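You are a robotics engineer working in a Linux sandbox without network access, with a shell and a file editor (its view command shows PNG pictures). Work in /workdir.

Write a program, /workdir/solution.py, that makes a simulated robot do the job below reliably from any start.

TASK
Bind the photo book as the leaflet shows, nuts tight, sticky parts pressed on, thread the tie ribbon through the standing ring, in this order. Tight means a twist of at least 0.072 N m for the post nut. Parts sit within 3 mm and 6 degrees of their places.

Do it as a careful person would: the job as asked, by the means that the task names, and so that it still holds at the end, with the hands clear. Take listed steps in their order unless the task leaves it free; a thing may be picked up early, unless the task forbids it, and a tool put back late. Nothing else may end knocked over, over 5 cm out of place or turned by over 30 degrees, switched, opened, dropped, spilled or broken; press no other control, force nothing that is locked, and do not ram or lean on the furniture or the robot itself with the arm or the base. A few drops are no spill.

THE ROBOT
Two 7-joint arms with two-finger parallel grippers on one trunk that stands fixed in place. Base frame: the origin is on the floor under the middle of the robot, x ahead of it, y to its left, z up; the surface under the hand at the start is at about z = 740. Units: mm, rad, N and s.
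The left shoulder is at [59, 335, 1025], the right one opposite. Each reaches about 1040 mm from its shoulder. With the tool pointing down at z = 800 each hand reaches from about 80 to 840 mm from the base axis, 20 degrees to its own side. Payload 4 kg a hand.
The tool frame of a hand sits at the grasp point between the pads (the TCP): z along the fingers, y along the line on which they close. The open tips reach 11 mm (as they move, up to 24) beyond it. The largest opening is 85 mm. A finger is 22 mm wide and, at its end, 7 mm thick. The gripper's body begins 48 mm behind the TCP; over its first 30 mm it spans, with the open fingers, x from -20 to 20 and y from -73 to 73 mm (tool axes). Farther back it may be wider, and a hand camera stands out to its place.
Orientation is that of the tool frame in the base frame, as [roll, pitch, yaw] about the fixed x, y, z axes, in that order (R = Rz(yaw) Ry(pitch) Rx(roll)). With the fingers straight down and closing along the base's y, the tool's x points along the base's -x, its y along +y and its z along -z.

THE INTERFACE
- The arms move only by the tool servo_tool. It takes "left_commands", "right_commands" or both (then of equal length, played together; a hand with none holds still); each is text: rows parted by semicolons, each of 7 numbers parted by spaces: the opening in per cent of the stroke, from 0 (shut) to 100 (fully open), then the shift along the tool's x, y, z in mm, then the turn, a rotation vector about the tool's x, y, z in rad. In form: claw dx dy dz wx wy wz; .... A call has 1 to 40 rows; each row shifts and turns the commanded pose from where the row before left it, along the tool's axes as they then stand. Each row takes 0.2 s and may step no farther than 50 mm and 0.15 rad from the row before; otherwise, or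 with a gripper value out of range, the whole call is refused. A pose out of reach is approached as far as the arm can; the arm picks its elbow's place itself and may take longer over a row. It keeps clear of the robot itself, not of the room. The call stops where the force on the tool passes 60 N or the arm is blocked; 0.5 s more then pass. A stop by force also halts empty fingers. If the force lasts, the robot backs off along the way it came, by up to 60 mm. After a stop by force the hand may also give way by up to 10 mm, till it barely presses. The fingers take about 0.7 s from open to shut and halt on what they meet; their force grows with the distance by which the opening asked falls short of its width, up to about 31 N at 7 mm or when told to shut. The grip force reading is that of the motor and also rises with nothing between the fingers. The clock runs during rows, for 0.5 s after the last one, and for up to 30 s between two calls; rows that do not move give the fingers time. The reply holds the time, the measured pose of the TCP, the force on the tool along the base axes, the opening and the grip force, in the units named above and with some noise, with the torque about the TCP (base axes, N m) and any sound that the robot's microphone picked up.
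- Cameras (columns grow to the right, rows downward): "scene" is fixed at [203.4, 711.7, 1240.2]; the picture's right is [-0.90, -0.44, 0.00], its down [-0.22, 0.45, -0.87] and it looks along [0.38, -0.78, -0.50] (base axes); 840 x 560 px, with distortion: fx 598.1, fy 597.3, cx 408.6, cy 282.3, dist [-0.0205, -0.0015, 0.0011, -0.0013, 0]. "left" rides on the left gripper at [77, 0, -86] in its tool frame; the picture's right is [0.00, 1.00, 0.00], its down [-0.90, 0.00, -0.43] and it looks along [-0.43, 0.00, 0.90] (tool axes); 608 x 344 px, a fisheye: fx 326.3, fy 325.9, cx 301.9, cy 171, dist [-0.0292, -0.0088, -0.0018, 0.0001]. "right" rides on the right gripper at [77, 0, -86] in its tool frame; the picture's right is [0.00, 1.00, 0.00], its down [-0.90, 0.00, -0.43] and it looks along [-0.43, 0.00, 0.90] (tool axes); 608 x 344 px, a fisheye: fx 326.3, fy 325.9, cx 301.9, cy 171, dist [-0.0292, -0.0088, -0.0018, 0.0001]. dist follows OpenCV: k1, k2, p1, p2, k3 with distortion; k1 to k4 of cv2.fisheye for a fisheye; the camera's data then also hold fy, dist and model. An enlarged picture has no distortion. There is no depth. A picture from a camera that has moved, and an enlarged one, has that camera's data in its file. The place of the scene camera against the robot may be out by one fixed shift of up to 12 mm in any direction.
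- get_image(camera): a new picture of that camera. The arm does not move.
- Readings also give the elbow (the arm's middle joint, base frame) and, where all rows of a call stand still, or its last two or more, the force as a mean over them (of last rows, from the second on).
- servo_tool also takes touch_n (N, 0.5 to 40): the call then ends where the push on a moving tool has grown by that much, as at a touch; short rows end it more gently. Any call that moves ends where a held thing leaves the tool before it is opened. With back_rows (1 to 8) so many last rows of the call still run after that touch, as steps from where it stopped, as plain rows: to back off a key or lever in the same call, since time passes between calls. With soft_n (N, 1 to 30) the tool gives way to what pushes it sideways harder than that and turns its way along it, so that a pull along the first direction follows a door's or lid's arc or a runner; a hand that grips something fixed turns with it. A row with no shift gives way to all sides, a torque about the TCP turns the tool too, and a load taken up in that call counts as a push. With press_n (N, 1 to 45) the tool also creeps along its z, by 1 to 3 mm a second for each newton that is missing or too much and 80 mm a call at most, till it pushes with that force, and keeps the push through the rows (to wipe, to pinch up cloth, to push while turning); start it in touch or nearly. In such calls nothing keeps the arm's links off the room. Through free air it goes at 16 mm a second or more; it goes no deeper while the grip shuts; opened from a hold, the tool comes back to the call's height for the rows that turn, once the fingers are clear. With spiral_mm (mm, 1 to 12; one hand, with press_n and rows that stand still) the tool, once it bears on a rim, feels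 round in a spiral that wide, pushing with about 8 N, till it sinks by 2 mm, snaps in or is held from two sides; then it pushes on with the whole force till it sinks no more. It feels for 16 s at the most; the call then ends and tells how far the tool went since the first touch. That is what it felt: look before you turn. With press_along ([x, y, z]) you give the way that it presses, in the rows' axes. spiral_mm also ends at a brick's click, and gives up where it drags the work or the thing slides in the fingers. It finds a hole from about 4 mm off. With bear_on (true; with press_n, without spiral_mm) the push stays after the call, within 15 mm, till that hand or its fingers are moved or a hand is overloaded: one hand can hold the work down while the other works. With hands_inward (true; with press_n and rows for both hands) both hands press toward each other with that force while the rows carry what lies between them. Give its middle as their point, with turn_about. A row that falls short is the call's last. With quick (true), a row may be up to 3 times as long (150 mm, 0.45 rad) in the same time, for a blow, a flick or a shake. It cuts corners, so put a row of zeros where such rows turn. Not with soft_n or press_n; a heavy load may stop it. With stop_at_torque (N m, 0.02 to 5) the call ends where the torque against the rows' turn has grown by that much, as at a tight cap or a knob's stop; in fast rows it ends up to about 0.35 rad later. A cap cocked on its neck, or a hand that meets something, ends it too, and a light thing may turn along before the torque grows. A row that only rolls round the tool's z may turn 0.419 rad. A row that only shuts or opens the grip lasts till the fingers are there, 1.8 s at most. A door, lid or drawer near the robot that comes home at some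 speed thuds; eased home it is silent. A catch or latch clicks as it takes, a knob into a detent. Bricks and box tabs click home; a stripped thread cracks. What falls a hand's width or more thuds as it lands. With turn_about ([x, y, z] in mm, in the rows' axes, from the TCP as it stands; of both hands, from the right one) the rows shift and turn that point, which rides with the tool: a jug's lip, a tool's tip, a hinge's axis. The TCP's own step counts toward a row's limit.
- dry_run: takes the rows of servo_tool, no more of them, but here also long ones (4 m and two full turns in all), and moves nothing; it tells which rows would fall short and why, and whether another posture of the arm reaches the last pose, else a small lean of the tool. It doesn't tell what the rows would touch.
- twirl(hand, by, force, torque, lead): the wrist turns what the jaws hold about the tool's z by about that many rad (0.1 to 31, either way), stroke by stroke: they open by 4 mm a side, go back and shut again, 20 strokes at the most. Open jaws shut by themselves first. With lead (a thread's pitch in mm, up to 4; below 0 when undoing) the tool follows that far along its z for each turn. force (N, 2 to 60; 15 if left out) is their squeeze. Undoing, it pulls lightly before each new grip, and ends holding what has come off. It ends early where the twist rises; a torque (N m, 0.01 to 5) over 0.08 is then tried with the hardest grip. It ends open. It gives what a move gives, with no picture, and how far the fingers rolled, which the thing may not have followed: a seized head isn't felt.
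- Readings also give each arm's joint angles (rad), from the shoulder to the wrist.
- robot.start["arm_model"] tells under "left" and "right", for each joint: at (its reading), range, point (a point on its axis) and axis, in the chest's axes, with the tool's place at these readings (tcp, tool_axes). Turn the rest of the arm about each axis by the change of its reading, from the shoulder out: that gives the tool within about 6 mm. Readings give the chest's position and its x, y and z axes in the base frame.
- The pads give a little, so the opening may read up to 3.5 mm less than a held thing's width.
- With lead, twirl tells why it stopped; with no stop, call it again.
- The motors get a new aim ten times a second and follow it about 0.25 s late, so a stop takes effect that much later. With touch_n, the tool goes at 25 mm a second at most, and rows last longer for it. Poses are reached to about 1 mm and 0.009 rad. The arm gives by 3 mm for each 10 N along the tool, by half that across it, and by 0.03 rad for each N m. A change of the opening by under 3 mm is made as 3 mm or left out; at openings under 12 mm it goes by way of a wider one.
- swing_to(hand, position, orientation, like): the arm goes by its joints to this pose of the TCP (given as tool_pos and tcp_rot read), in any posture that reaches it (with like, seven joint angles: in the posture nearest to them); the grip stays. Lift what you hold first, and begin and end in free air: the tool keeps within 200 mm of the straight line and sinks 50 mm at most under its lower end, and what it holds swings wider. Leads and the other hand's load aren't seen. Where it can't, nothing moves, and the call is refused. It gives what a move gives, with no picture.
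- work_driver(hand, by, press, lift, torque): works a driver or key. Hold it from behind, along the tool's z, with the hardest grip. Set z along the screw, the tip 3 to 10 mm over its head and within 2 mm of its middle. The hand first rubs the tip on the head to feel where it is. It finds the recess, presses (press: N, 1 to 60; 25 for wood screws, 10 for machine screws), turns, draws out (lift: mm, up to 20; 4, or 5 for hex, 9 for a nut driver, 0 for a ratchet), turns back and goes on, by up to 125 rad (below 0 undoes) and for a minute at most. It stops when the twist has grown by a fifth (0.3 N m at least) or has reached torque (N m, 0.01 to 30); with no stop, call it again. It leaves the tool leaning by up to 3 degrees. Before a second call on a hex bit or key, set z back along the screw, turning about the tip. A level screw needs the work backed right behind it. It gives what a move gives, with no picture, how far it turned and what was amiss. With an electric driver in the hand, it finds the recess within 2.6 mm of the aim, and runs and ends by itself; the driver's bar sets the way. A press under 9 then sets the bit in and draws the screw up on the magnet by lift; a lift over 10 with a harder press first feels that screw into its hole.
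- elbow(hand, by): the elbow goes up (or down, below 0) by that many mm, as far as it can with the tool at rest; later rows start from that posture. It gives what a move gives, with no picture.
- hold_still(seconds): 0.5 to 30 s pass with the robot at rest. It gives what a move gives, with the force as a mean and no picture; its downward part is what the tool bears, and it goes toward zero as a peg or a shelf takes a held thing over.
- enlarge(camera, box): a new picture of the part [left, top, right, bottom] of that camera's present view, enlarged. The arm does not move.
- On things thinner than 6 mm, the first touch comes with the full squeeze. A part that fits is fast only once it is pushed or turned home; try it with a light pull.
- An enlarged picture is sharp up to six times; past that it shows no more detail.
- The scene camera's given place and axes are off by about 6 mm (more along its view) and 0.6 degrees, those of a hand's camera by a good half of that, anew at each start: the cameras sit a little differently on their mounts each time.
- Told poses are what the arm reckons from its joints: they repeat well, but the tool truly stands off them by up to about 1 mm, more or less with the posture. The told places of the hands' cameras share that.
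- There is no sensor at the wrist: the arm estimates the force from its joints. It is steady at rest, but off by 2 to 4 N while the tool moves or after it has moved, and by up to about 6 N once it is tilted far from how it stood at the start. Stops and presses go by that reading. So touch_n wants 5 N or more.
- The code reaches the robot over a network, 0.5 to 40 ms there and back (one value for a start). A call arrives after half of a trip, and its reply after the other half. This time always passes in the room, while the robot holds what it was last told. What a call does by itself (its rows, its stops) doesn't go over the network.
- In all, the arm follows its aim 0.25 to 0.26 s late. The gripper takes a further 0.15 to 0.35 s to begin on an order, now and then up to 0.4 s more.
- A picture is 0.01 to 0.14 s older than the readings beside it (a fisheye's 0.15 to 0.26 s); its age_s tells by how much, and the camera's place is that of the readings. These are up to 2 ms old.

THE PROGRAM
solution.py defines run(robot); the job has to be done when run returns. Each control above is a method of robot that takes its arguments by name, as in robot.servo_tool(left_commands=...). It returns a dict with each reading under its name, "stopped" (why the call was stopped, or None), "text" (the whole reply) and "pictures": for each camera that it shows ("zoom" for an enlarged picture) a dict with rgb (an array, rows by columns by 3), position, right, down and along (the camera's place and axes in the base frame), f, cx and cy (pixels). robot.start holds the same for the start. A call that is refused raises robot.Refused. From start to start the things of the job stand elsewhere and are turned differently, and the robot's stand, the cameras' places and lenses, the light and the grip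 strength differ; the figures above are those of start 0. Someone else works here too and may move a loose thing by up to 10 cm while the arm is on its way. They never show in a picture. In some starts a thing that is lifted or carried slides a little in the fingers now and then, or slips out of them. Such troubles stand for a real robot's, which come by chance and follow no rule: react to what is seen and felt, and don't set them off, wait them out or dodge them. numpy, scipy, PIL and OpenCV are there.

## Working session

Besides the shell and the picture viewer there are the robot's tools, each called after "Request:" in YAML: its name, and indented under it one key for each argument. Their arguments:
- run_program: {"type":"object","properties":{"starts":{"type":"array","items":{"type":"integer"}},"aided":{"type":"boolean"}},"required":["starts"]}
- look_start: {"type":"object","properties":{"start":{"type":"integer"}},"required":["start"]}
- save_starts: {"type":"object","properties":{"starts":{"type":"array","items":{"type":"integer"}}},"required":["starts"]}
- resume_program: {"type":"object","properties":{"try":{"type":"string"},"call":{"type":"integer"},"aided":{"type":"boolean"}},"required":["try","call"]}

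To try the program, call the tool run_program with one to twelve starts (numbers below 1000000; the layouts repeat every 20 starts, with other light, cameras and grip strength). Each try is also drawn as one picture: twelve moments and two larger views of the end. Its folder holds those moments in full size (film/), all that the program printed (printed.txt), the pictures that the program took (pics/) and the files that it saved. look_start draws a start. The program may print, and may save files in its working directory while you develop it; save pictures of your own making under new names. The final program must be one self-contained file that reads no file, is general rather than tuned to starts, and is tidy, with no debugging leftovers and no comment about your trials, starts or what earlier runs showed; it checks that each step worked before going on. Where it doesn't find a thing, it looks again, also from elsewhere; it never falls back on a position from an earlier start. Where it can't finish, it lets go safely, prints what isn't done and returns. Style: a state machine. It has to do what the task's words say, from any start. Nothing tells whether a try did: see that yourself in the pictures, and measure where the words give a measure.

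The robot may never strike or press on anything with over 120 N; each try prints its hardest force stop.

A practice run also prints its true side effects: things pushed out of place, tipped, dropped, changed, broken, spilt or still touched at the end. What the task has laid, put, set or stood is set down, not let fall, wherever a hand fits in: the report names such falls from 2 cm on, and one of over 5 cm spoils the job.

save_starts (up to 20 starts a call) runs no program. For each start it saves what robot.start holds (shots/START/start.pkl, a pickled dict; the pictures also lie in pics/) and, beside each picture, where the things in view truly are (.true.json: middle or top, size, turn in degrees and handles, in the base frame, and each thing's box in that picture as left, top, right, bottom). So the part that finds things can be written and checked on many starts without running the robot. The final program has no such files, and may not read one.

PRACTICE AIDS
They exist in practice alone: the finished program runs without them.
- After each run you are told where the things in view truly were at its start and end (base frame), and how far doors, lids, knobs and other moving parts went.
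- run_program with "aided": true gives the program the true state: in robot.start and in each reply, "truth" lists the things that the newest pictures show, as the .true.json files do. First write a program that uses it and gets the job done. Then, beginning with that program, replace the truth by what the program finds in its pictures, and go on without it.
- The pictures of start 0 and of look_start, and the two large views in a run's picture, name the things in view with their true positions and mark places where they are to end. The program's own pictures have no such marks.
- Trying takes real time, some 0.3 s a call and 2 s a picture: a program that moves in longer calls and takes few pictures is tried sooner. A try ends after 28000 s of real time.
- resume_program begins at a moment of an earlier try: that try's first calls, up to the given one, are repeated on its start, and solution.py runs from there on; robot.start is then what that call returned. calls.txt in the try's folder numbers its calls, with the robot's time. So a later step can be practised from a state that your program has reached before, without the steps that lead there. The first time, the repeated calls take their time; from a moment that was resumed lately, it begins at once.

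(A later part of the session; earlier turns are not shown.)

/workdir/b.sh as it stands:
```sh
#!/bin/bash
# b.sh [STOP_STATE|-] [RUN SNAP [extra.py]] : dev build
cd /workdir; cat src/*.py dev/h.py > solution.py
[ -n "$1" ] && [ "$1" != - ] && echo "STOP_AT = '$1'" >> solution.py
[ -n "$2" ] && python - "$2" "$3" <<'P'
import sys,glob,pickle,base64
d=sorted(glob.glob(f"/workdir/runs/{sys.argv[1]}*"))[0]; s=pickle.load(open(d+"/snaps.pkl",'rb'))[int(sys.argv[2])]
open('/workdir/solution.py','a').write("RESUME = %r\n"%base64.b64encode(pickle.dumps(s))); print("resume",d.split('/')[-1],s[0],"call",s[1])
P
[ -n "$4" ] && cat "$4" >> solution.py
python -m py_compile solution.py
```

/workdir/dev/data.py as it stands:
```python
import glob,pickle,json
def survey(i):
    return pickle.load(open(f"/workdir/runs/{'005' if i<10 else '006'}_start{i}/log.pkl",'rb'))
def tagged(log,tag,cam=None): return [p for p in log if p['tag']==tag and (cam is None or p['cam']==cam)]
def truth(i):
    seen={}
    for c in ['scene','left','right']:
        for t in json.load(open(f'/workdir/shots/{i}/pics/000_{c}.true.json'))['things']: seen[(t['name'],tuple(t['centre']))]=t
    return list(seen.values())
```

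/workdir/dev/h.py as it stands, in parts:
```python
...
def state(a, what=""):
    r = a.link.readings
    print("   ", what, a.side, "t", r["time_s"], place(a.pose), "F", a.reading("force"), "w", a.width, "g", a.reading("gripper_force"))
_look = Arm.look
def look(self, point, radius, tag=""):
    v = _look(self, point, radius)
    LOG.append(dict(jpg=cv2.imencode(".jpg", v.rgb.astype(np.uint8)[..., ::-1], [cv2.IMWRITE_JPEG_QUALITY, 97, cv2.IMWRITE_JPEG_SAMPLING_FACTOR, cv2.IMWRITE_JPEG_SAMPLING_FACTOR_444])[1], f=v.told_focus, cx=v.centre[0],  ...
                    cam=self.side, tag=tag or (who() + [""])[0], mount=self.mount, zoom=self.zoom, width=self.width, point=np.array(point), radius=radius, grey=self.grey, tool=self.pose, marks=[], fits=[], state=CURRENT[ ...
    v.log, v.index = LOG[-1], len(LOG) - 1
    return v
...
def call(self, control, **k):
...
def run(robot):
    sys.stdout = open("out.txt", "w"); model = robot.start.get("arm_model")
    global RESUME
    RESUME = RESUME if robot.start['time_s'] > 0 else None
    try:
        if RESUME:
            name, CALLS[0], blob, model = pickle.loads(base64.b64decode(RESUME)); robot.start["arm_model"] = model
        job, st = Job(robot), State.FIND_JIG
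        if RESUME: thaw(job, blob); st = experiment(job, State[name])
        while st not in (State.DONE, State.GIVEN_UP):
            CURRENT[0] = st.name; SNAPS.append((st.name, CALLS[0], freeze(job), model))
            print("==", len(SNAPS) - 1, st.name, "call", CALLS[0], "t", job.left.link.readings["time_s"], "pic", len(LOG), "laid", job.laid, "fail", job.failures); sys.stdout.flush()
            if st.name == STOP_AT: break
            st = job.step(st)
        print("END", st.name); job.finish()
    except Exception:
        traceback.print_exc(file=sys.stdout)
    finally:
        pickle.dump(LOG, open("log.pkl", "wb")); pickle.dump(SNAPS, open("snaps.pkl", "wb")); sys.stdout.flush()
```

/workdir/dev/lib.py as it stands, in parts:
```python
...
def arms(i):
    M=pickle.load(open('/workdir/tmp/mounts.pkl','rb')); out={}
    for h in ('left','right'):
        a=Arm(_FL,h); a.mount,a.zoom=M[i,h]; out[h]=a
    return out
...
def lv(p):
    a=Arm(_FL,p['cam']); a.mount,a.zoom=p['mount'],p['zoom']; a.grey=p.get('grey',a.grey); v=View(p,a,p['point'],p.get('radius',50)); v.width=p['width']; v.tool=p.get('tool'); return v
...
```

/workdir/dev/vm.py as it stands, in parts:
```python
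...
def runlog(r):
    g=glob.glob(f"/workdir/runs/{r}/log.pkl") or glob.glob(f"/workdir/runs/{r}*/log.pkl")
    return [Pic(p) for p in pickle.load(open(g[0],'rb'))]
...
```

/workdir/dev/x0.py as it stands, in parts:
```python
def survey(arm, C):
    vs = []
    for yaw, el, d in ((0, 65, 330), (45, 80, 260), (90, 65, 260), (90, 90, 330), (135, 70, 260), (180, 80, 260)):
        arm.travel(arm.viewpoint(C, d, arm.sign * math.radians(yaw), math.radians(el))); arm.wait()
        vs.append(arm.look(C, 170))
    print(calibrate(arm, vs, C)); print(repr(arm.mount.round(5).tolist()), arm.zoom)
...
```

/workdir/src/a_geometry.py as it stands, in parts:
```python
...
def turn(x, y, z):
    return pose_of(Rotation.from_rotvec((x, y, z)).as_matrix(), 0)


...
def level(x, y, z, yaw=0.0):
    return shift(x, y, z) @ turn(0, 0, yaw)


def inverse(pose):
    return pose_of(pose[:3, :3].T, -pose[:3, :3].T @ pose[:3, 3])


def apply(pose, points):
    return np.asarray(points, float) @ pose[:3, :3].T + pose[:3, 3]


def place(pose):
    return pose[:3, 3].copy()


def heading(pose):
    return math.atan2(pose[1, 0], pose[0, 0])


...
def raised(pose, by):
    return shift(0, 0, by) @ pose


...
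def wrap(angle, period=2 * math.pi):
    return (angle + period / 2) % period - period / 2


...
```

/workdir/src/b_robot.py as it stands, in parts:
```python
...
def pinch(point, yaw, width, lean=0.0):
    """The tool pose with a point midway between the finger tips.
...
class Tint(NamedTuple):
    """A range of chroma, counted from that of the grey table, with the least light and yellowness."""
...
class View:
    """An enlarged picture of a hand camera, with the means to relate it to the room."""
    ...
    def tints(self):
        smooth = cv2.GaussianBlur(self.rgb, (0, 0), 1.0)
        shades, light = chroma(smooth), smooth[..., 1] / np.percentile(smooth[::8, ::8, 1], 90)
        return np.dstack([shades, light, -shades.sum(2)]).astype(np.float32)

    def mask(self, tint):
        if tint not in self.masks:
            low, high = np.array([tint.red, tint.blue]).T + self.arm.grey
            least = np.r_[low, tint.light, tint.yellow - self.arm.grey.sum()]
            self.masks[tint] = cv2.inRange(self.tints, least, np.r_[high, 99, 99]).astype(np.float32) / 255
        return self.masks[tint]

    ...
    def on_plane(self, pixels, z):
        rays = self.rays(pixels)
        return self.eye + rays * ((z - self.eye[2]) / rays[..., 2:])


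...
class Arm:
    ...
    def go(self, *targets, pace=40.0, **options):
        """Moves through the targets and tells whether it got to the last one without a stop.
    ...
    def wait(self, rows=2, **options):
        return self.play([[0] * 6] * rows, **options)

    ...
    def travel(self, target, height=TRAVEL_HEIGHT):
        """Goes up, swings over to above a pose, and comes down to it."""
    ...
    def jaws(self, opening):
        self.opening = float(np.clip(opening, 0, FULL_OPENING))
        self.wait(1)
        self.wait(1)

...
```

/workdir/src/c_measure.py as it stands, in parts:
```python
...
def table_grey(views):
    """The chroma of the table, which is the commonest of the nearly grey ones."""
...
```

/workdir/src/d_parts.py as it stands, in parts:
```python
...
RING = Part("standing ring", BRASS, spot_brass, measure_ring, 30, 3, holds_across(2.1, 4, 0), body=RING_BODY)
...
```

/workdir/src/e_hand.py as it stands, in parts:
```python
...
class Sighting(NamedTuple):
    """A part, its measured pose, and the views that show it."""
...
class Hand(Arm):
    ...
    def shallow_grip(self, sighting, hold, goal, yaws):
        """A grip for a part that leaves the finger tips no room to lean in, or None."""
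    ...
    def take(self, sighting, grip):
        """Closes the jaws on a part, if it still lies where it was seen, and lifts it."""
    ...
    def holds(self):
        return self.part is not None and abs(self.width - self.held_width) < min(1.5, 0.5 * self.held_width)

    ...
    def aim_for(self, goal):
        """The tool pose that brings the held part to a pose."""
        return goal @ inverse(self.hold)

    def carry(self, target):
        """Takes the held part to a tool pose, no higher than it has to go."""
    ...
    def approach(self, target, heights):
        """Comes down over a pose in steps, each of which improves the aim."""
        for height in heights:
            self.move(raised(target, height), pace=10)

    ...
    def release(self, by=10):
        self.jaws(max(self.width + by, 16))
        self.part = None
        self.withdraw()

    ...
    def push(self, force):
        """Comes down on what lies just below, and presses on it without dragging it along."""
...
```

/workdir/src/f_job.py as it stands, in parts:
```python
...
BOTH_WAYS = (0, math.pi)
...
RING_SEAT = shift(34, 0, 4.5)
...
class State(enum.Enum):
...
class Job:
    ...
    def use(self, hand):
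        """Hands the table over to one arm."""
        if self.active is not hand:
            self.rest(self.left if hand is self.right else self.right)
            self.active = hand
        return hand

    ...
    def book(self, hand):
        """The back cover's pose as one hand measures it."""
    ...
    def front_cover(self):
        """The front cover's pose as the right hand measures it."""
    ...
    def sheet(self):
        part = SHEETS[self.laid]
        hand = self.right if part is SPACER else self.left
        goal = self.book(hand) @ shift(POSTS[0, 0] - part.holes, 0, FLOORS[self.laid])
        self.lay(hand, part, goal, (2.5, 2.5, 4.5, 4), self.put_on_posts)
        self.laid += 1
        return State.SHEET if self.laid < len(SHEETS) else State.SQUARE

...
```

View /workdir/tmp/a.png

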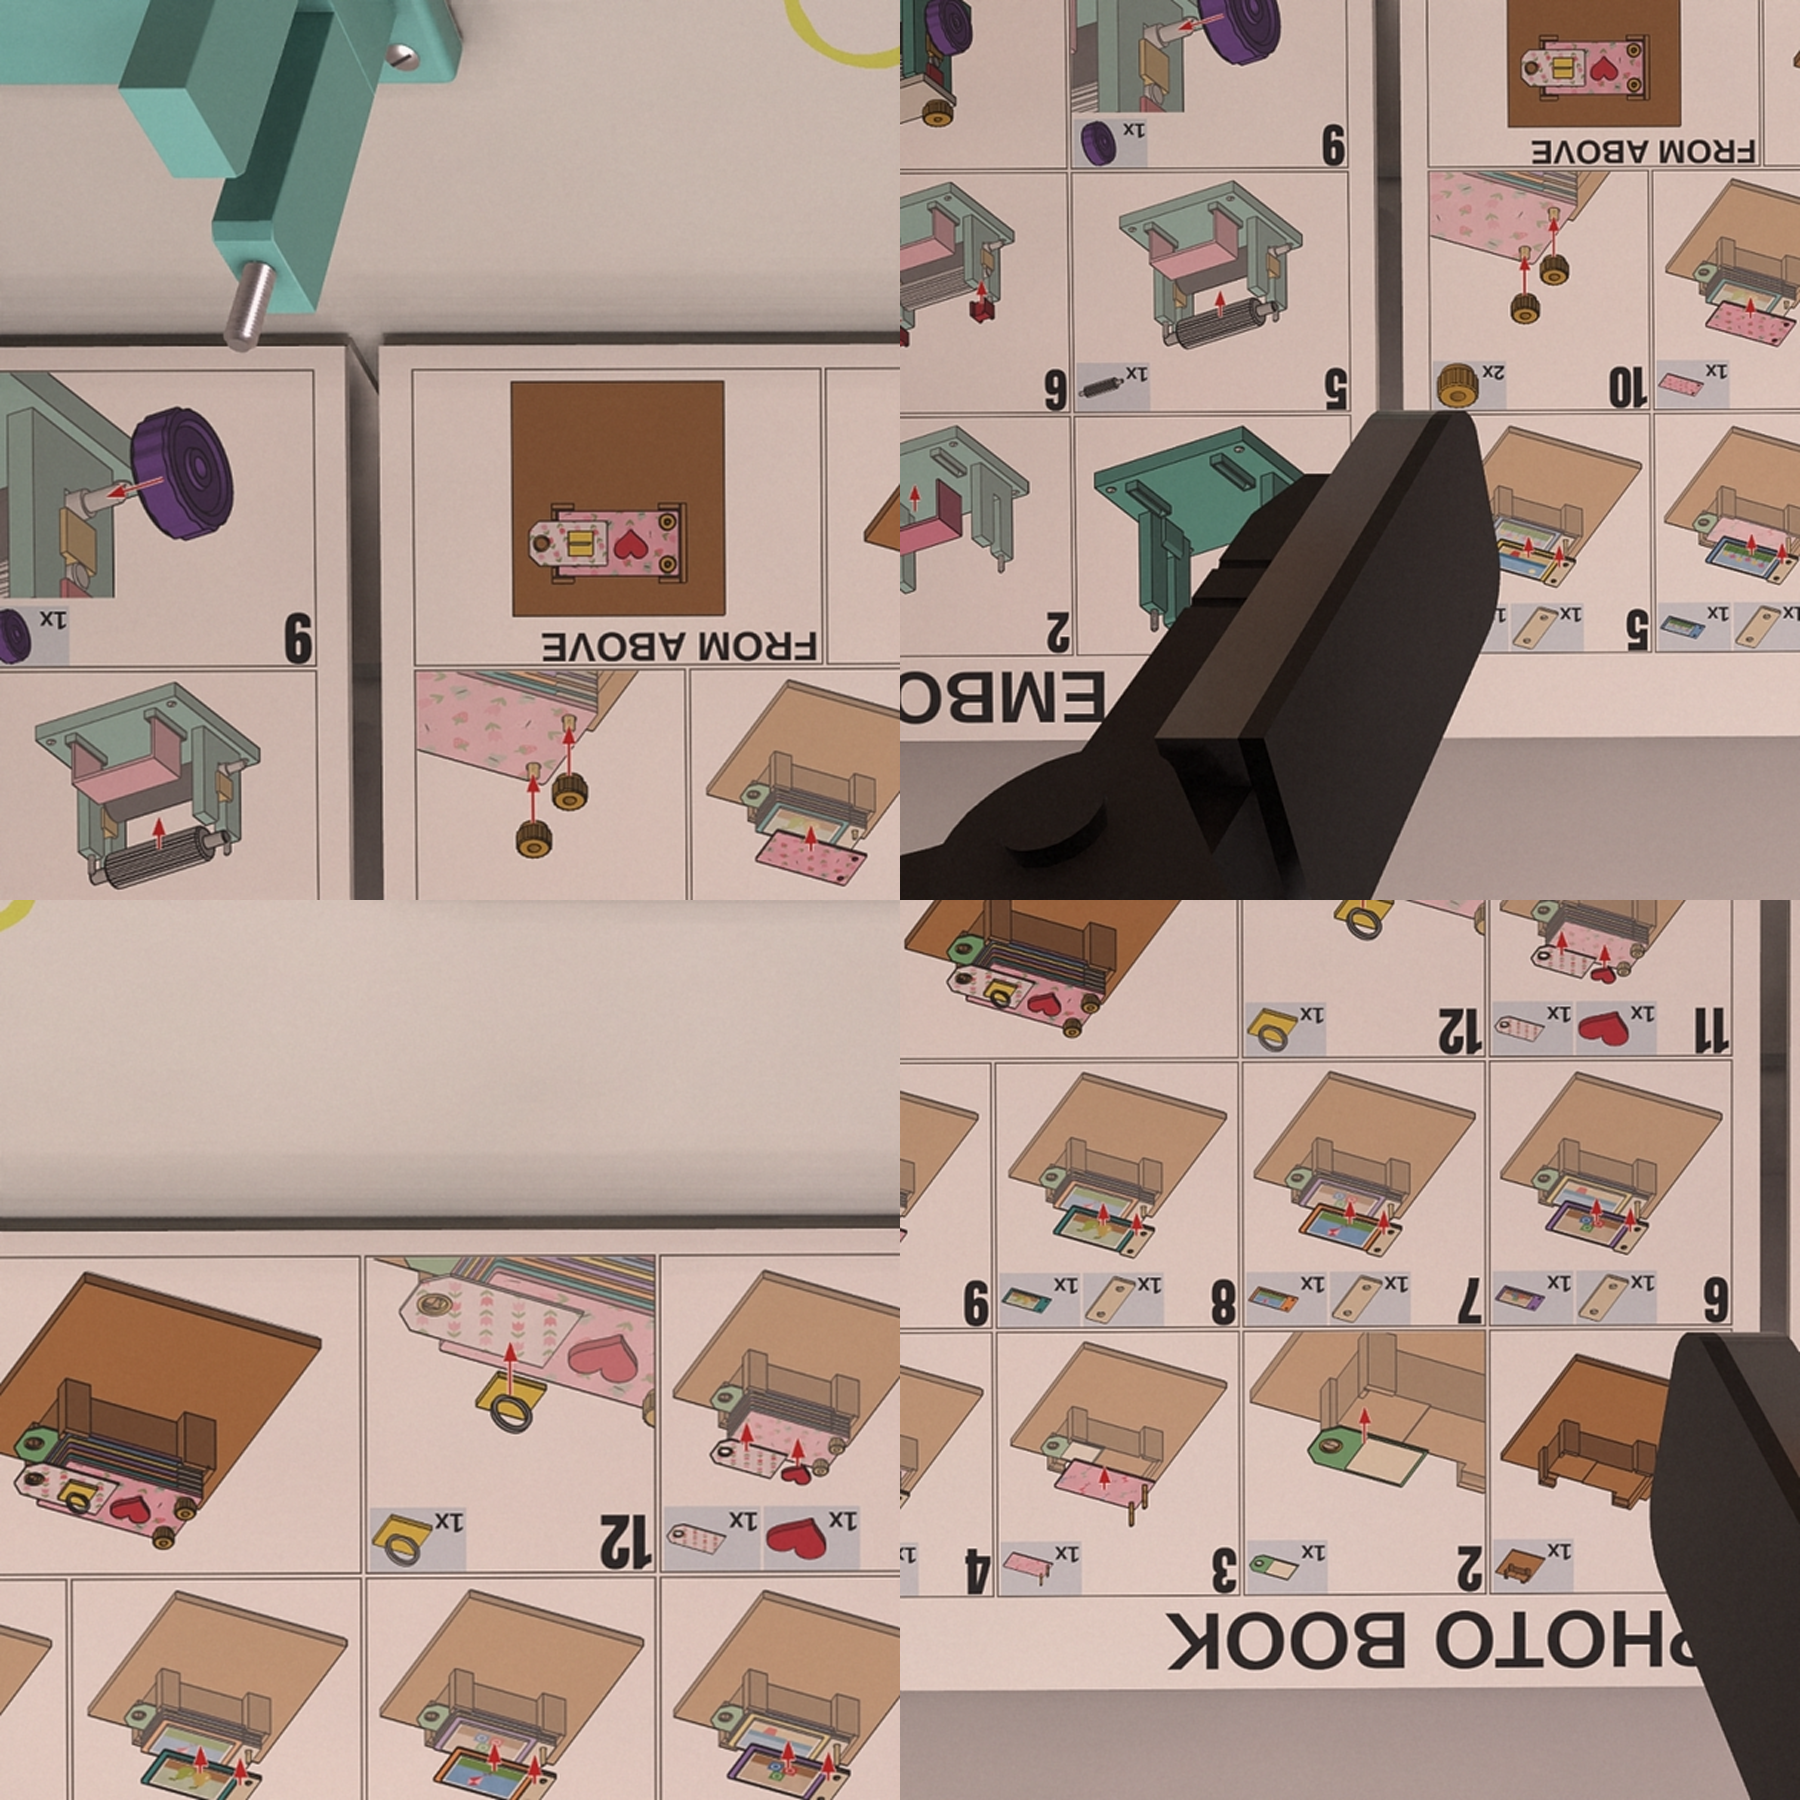

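```bash
cd /workdir; python - <<'E'
s=open('dev/h.py').read()
s=s.replace('''print("   ", what, a.side, "t", r["time_s"],''','''print("   ", what, a.side, "t", r["time_s"], time.strftime("%H:%M:%S"),''')
s=s.replace('''"fail", job.failures); sys''','''"fail", job.failures, time.strftime("%H:%M:%S")); sys''')
open('dev/h.py','w').write(s)
E
cat > dev/x5.py <<'E'
def experiment(job, st):
    hand = job.use(job.right); state(hand, "begin"); front = job.front_cover()
    goal = front @ RING_SEAT; pose = job.ring
    sighting = Sighting(RING, level(*place(pose), heading(goal) + wrap(heading(pose) - heading(goal), math.pi)), [])
    hand.take(sighting, hand.shallow_grip(sighting, RING.holds[0], goal, BOTH_WAYS))
    target = hand.aim_for(goal); hand.carry(raised(target, 16))
    hand.approach(target, (10, 7, 5, 3))
    hand.push(22); hand.release(14)
    t = job.book(hand) @ pinch((-15, 0, 11), 0, 58)
    hand.opening = 74; hand.travel(raised(t, 45)); hand.go(t, pace=5, touch_n=9); hand.jaws(50)
    c = inverse(hand.pose) @ front
    def peek(): hand.wait(); hand.look(apply(hand.pose @ c, (25, 0, 0)), 80, "tilt"); state(hand, "peek")
    peek(); hand.go(raised(t, 20), pace=4); hand.go(raised(t, 140), pace=15); peek()
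    for lean in (50, 100):
        hand.go(raised(t, 140) @ turn(0, math.radians(lean), 0)); peek()
    hand.link.call("get_image", camera="scene")
    job.finish = lambda: None
    return State.DONE
E
./b.sh - 043_start1 29 dev/x5.py
```

```text
resume 043_start1 RING call 977
```

Request:
resume_program:
  try: "043_start1"
  call: 977

```text
start 1: the program ran to its end; ended at 2013 s after 48 calls; force stops 0; side effects: book page is still touched; book page is still touched; book page is still touched; book front is still touched; picture: runs/045_start1/film.png
truly, at the start (base frame, mm): green cover tag middle [436.0, -399.0, 755.0], turned -89.0 degrees; back cover middle [389.0, -205.0, 774.0], turned -174.0 degrees; blue photo page middle [470.0, 166.0, 756.0], turned -91.0 degrees; spacer strip middle [515.0, -214.0, 755.0], turned -89.0 degrees; yellow photo page middle [550.0, 298.0, 756.0], turned -88.0 degrees; spacer strip middle [516.0, -262.0, 755.0], turned -89.0 degrees; purple photo page middle [387.0, 164.0, 756.0], turned -87.0 degrees; spacer strip middle [517.0, -310.0, 755.0], turned -89.0 degrees; orange photo page middle [553.0, 168.0, 756.0], turned -90.0 degrees; spacer strip middle [518.0, -358.0, 755.0], turned -89.0 degrees; teal photo page middle [384.0, 294.0, 756.0], turned -88.0 degrees; spacer strip middle [519.0, -406.0, 755.0], turned -89.0 degrees; front cover middle [467.0, 296.0, 755.0], turned -89.0 degrees; white cover tag middle [349.0, -229.0, 755.0], turned -89.0 degrees; heart sticker middle [352.0, -306.0, 756.0], turned -89.0 degrees; standing ring middle [468.0, -274.0, 759.0], turned 125.0 degrees
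truly, at the end (base frame, mm): green cover tag middle [534.0, 12.0, 905.0], turned 90.0 degrees; back cover middle [535.0, -16.0, 948.0], turned 89.0 degrees; blue photo page middle [535.0, -2.0, 950.0], turned 89.0 degrees; spacer strip middle [535.0, -11.0, 993.0], turned 90.0 degrees; yellow photo page middle [536.0, -7.0, 949.0], turned 83.0 degrees; spacer strip middle [535.0, -16.0, 993.0], turned 83.0 degrees; purple photo page middle [535.0, -12.0, 949.0], turned 85.0 degrees; spacer strip middle [534.0, -21.0, 992.0], turned 85.0 degrees; orange photo page middle [535.0, -17.0, 948.0], turned 86.0 degrees; spacer strip middle [535.0, -26.0, 991.0], turned 86.0 degrees; teal photo page middle [535.0, -22.0, 947.0], turned 85.0 degrees; spacer strip middle [535.0, -31.0, 990.0], turned 85.0 degrees; front cover middle [535.0, -26.0, 946.0], turned 84.0 degrees; white cover tag middle [536.0, -21.0, 902.0], turned 83.0 degrees; heart sticker middle [536.0, -32.0, 957.0], turned 84.0 degrees; standing ring middle [536.0, -33.0, 910.0], turned -92.0 degrees
```

```bash
cd /workdir; cat runs/045*/out.txt | cut -c1-170; python dev/vm.py 045 4 450 tilt
```

```text
    begin right t 1947.9 16:35:53 [ 536.1 -121.5  911.3] F [-0.3, -2.0, 2.6] w 85.2 g 0.1
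    jaws right t 1960.8 16:36:03 [431.8 -86.3 780.3] F [-0.5, -0.9, 1.6] w 2.0 g 29.5
    STOP play/go/lower/push touch [536.6, -78.1, 850.1] [0.6, -1.7, 2.8]
    push right t 1989.6 16:38:39 [536.5 -77.9 850.7] F [1.3, -0.8, 3.9] w 2.0 g 29.2
    jaws right t 1991.5 16:38:42 [536.3 -78.1 849.8] F [-0.1, -1.3, 1.4] w 15.9 g 0.0
    jaws right t 2000.6 16:38:52 [535.8 -30.3 821.1] F [-0.1, -1.3, 1.2] w 58.4 g 30.6
    peek right t 2001.5 16:38:57 [535.8 -30.3 821.1] F [-0.6, -1.3, 1.5] w 58.4 g 30.3
    peek right t 2007.0 16:39:18 [535.  -30.2 959.8] F [-0.6, -0.1, 0.1] w 58.4 g 30.1
    peek right t 2010.2 16:39:32 [535.3 -29.9 959.9] F [0.4, -3.1, 2.0] w 58.4 g 30.3
    peek right t 2013.3 16:39:45 [534.9 -29.8 960. ] F [1.9, 0.4, 2.6] w 58.4 g 30.4
END DONE
```

View /workdir/tmp/a.png

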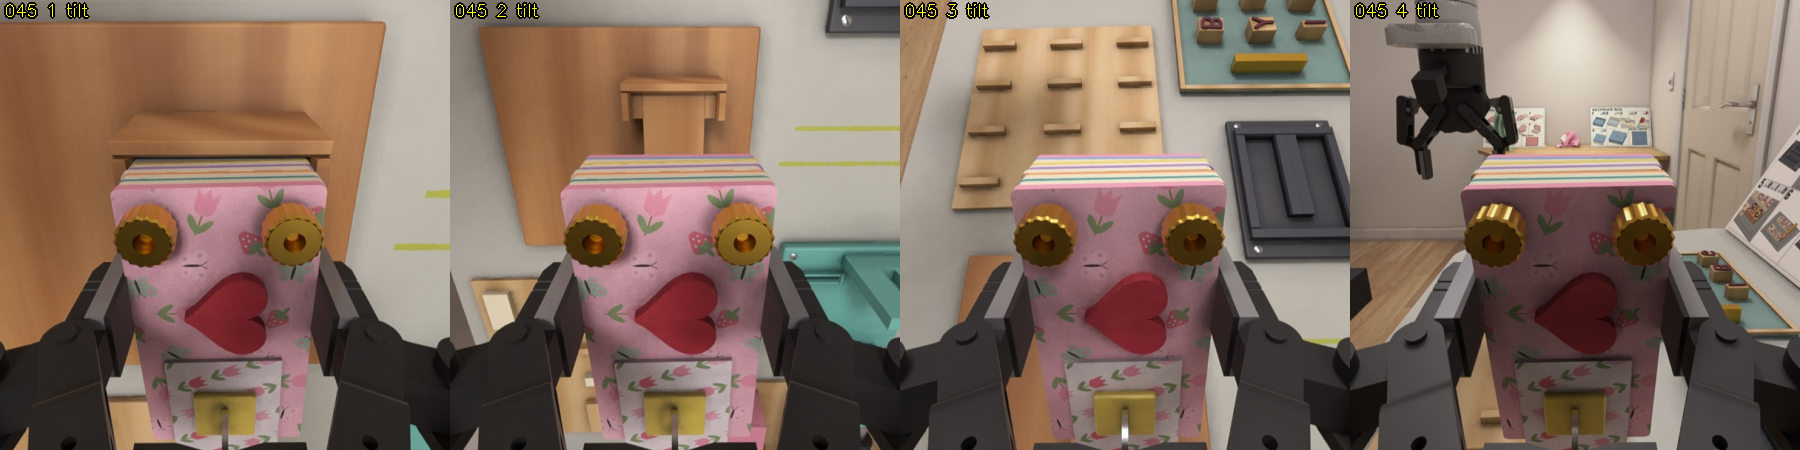

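```bash
cd /workdir
ls runs | tail -22 | tr '\n' ' '; for r in 029 030 031 032 033 034; do echo "# $r"; cat runs/${r}_*/out.txt | cut -c1-130 | head -12; done; python dev/vm.py 033,034 7 270 0:30
```

```text
032_start5 033_start5 034_start0 035_start5 036_start5 037_start5 038_start5 039_start5 040_start5 041_start5 042_start1 042_start3 042_start4 042_start7 043_start1 043_start18 043_start2 043_start4 043_start5 043_start7 044_start1 045_start1 # 029
[(np.float64(730.6000000000005), [np.float64(-110.79999999999923), np.float64(-110.61834862385246), np.float64(-110.44150943396149
   STOP servo_tool stopped in row 9 (right hand): the force on the tool changed by as much as was asked; the commanded pose now li
touch right t 1080.1 [ 754.2 -110.8  766.4] F [0.1, 0.2, 0.3] w 13.9 g 0.1 stopped in row 9 (right hand): the force on the tool ch
[ 752.04 -110.79  740.09]
shut right t 1084.2 [ 757.4 -112.1  766.1] F [-1.9, -0.6, 7.3] w 0.0 g 34.5 None
[ 755.38 -112.05  739.78]
up right t 1086.3 [ 752.6 -108.9  790.7] F [0.3, -0.1, 0.0] w 0.0 g 33.9 None
up right t 1091.7 [ 694.6 -129.   858. ] F [0.1, 0.7, 1.1] w 0.0 g 34.8 None
Traceback (most recent call last):
  File "solution.py", line 213, in call
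    reply = getattr(self.robot, control)(**arguments)
# 030
[(np.float64(730.6000000000005), [np.float64(-110.79999999999923), np.float64(-110.63703703703628), np.float64(-110.50476190476111
   STOP servo_tool stopped in row 7 (right hand): the force on the tool changed by as much as was asked; the commanded pose now li
touch right t 1079.7 [ 753.7 -110.8  766.5] F [-0.3, 1.4, 1.3] w 13.9 g 0.2 stopped in row 7 (right hand): the force on the tool c
[ 751.52 -110.7   740.19]
shut right t 1083.7 [ 757.1 -112.4  766. ] F [-3.0, -1.9, 8.0] w 0.0 g 34.4 None
[ 755.05 -112.4   739.68]
up right t 1085.9 [ 752.7 -109.1  790.5] F [0.4, 0.4, 0.0] w 0.0 g 34.5 None
up right t 1091.2 [ 693.4 -128.7  857.1] F [1.6, 0.2, 0.6] w 0.0 g 34.5 None
[ 1.03  0.91 -0.    1.53  1.45  0.75  0.94]
Traceback (most recent call last):
  File "solution.py", line 662, in run
    try: f(robot)
# 031
time_s: 1113.1
left_tool_pos: [558.6, -123.1, 913.1]
left_tcp_rot: [3.112, 0.859, 3.012]
left_force: [-0.4, -1.1, 1.0]
left_torque: [0.21, -0.08, 0.13]
left_gripper_width: 22.1
left_gripper_force: 0.2
left_joint angles: [1.714, 1.424, 1.714, 1.642, -1.454, 0.843, -3.063]
left_elbow: [12.9, -85.0, 1080.0]
left hand out of reach, approached as far as the arm can: row 6 (row 6: joint 7 at its end (1 is at the shoulder); short by 14.0 m
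right_tool_pos: [693.6, -128.9, 857.6]
right_tcp_rot: [3.138, -0.136, 0.005]
# 032
[(np.float64(730.6000000000005), [np.float64(-110.7758241758234), np.float64(-110.58165137614604), np.float64(-110.46407766990215)
   STOP servo_tool stopped in row 8 (right hand): the force on the tool changed by as much as was asked; the commanded pose now li
touch right t 1079.7 [ 754.2 -111.1  766.5] F [-0.3, 0.8, 1.0] w 13.9 g 0.0 stopped in row 8 (right hand): the force on the tool c
[ 752.12 -111.14  740.18]
shut right t 1083.8 [ 756.7 -109.7  766.1] F [-1.6, 1.1, 7.4] w 0.0 g 34.6 None
[ 754.75 -109.67  739.77]
up right t 1085.9 [ 754.  -111.4  790.1] F [0.2, 0.7, -0.7] w 0.0 g 34.6 None
[1.107, 0.84, 0.04, 1.595, 1.389, 0.759, 0.953]
up right t 1097.1 [ 694.2 -129.5  857.5] F [1.3, 0.3, 0.1] w 0.0 g 34.7 None
[0.698, 0.674, 0.005, 1.744, 1.995, 0.106, 1.042]
[1.578, 1.269, 1.463, 1.433, 2.061, -0.756, -0.255]
[1.237, 1.464, 1.805, 0.421, 2.159, -1.58, -1.302]
# 033
[(np.float64(730.6000000000005), [np.float64(-110.7758241758234), np.float64(-110.58165137614604), np.float64(-110.46407766990215)
   STOP servo_tool stopped in row 8 (right hand): the force on the tool changed by as much as was asked; the commanded pose now li
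touch right t 1079.7 [ 751.4 -110.7  766.6] F [-0.3, 2.3, 0.1] w 13.9 g 0.2 stopped in row 8 (right hand): the force on the tool c
[ 751.67 -110.76  740.2 ]
shut right t 1084.0 [ 755.6 -110.7  766.2] F [-2.6, 0.0, 7.1] w 0.0 g 34.3 None
[ 755.76 -110.66  739.8 ]
up right t 1086.1 [ 750.9 -110.5  790.9] F [0.5, 0.5, -0.7] w 0.0 g 34.7 None
[1.103, 0.836, 0.04, 1.592, 1.379, 0.752, 0.962]
up right t 1097.3 [ 692.1 -128.9  858.6] F [0.2, 0.2, 0.1] w 0.0 g 34.7 None
[1.035, 0.911, 0.01, 1.534, 1.442, 0.737, 0.939]
B left t 1123.2 [ 608.5 -129.   849.5] F [-1.7, -0.5, 0.6] w 22.4 g 0.2 None
B left t 1125.3 [ 608.5 -129.   849.5] F [-1.7, -0.7, 0.5] w 0.0 g 31.5 None
# 034
0 0 633.4000000000008 [-63.2  -63.24 -63.22]
   STOP servo_tool stopped in row 7 (right hand): the force on the tool changed by as much as was asked; the commanded pose now li
[657.25 -63.21 740.28]
shut right t 39.6 [668.7 -62.3 764.6] F [-0.2, 0.2, 5.0] w 0.0 g 23.5 None
[657.82 -62.27 740.55]
0 1 627.4000000000008 [-74.99 -76.84 -81.87]
   STOP servo_tool stopped in row 6 (right hand): the force on the tool changed by as much as was asked; the commanded pose now li
[652.05 -76.48 741.92]
shut right t 86.1 [663.9 -74.3 765. ] F [0.5, 0.9, 7.9] w 0.0 g 26.4 None
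[653.19 -74.24 740.87]
6 0 631.8000000000009 [-87.57 -88.31 -87.91]
   STOP servo_tool stopped in row 6 (right hand): the force on the tool changed by as much as was asked; the commanded pose now li
```

View /workdir/tmp/a.png

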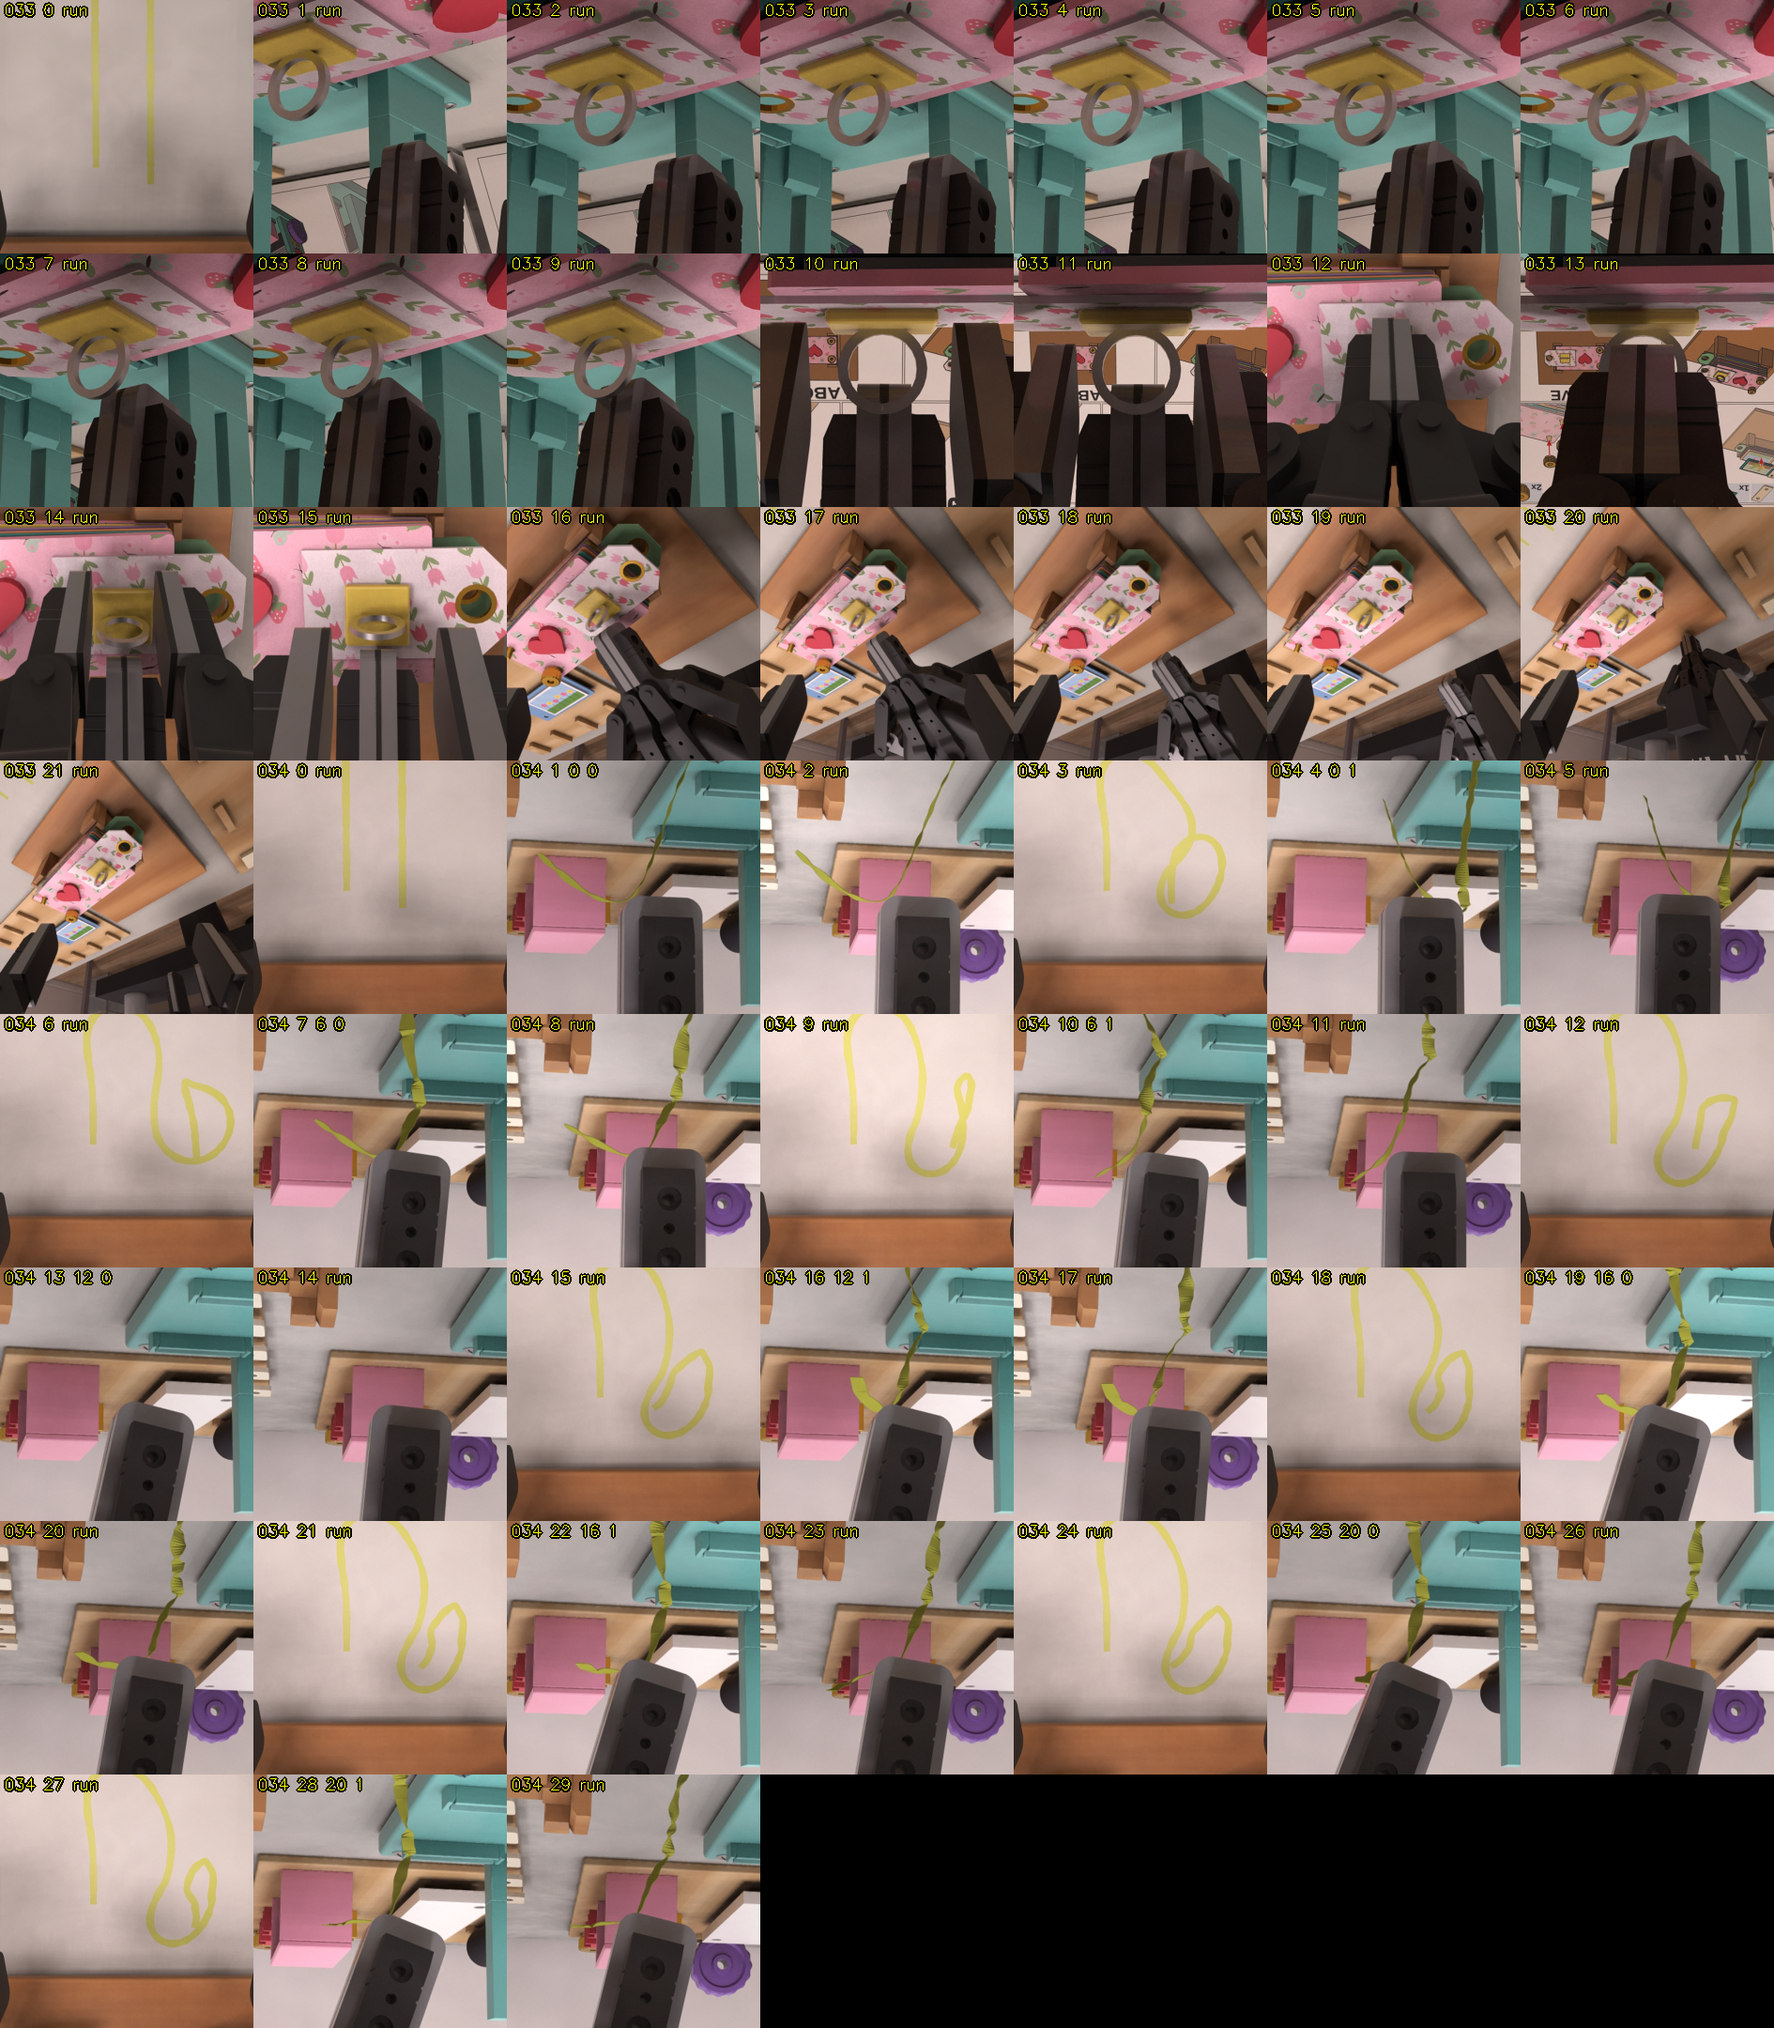

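```bash
cd /workdir; python - <<'E'
exec(open('/workdir/dev/lib.py').read())
L=runlog('032'); print(len(L), L[1].keys())
ims=[]
for i in list(range(1,len(L)))[:6]:
    v=lv(L[i]); print(i,v.arm.side,v.arm.grey,v.eye)
    ims+= [v.rgb.astype(np.uint8), np.dstack([v.mask(Tint((-0.3,0.04),(-9,-0.25))),v.mask(Tint((-0.3,0.0),(-9,-0.36))),v.mask(Tint((-0.3,0.0),(-9,-0.36)))]).astype(np.uint8)*255]
sheet(ims,'/workdir/tmp/a.png',4,450,['']*len(ims))
for i in range(20):
    S=survey(i); p=tagged(S,'ribbon')[0]; a=arms(i)[p['cam']]
    v=View(p,a,np.array([700,0,740.]),200); a.grey=table_grey([v]); m=v.mask(Tint((-0.3,0.04),(-9,-0.25)))>0
    n,lab,st,_=cv2.connectedComponentsWithStats(m.astype(np.uint8))
    if n<2: print(i,'none'); continue
    k=1+st[1:,4].argmax(); mm=cv2.erode((lab==k).astype(np.uint8),np.ones((3,3)))>0; P=v.on_plane(np.argwhere(lab==k)[:,::-1],740.5)
    print(i,np.percentile(v.tints[mm][:,:2]-a.grey,[5,50,95],axis=0).T.ravel(),P.min(0)[:2].round(),P.max(0)[:2].round())
E
```

```text
21 dict_keys(['rgb', 'f', 'cx', 'cy', 'position', 'right', 'down', 'along', 'cam', 'tag', 'mount', 'zoom', 'width', 'point', 'marks'])
1 left [0. 0.] [503.42 -20.48 906.22]
2 left [0. 0.] [ 471.78 -127.    906.93]
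3 left [0. 0.] [ 502.34 -234.4   906.41]
4 left [0. 0.] [ 472.07 -127.21  906.12]
5 left [0. 0.] [ 456.97 -127.2   842.62]
6 left [0. 0.] [ 456.97 -127.1   842.62]
0 [-0.03 -0.02 -0.02 -0.67 -0.61 -0.47] [631. -63.] [789. -26.]
1 [-0.03 -0.02 -0.02 -0.71 -0.64 -0.5 ] [629. -65.] [788. -27.]
2 [-0.03 -0.02 -0.02 -0.68 -0.6  -0.46] [780. -64.] [938. -27.]
3 [-0.03 -0.02 -0.02 -0.67 -0.6  -0.46] [681.  35.] [838.  73.]
4 [-0.03 -0.02 -0.01 -0.67 -0.6  -0.47] [681. -65.] [839. -27.]
5 [-0.03 -0.02 -0.02 -0.67 -0.59 -0.47] [ 730. -113.] [887. -76.]
6 [-0.03 -0.02 -0.02 -0.68 -0.62 -0.49] [631. -65.] [789. -28.]
7 [-0.03 -0.02 -0.02 -0.66 -0.59 -0.45] [ 680. -115.] [838. -78.]
8 [-0.1  -0.09 -0.07 -0.7  -0.62 -0.46] [781.  36.] [939.  74.]
9 [-0.03 -0.02 -0.02 -0.67 -0.6  -0.47] [682. -64.] [840. -27.]
10 [-0.03 -0.02 -0.02 -0.68 -0.6  -0.46] [681.  36.] [838.  73.]
11 [-0.03 -0.02 -0.02 -0.68 -0.61 -0.47] [ 729. -110.] [887. -72.]
12 [-0.03 -0.02 -0.02 -0.65 -0.58 -0.47] [579. -62.] [737. -25.]
13 [-0.03 -0.03 -0.02 -0.69 -0.62 -0.48] [628.  38.] [786.  75.]
14 [-0.03 -0.02 -0.02 -0.69 -0.63 -0.49] [ 581. -114.] [739. -77.]
15 [-0.02 -0.02 -0.01 -0.68 -0.61 -0.48] [730. -17.] [888.  20.]
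16 [-0.04 -0.03 -0.03 -0.61 -0.53 -0.43] [681.  34.] [839.  71.]
17 [-0.03 -0.02 -0.02 -0.66 -0.59 -0.46] [779. -14.] [936.  23.]
18 [-0.03 -0.02 -0.02 -0.67 -0.6  -0.47] [ 730. -112.] [887. -75.]
19 [-0.02 -0.02 -0.01 -0.67 -0.6  -0.48] [632. -65.] [786. -28.]
```

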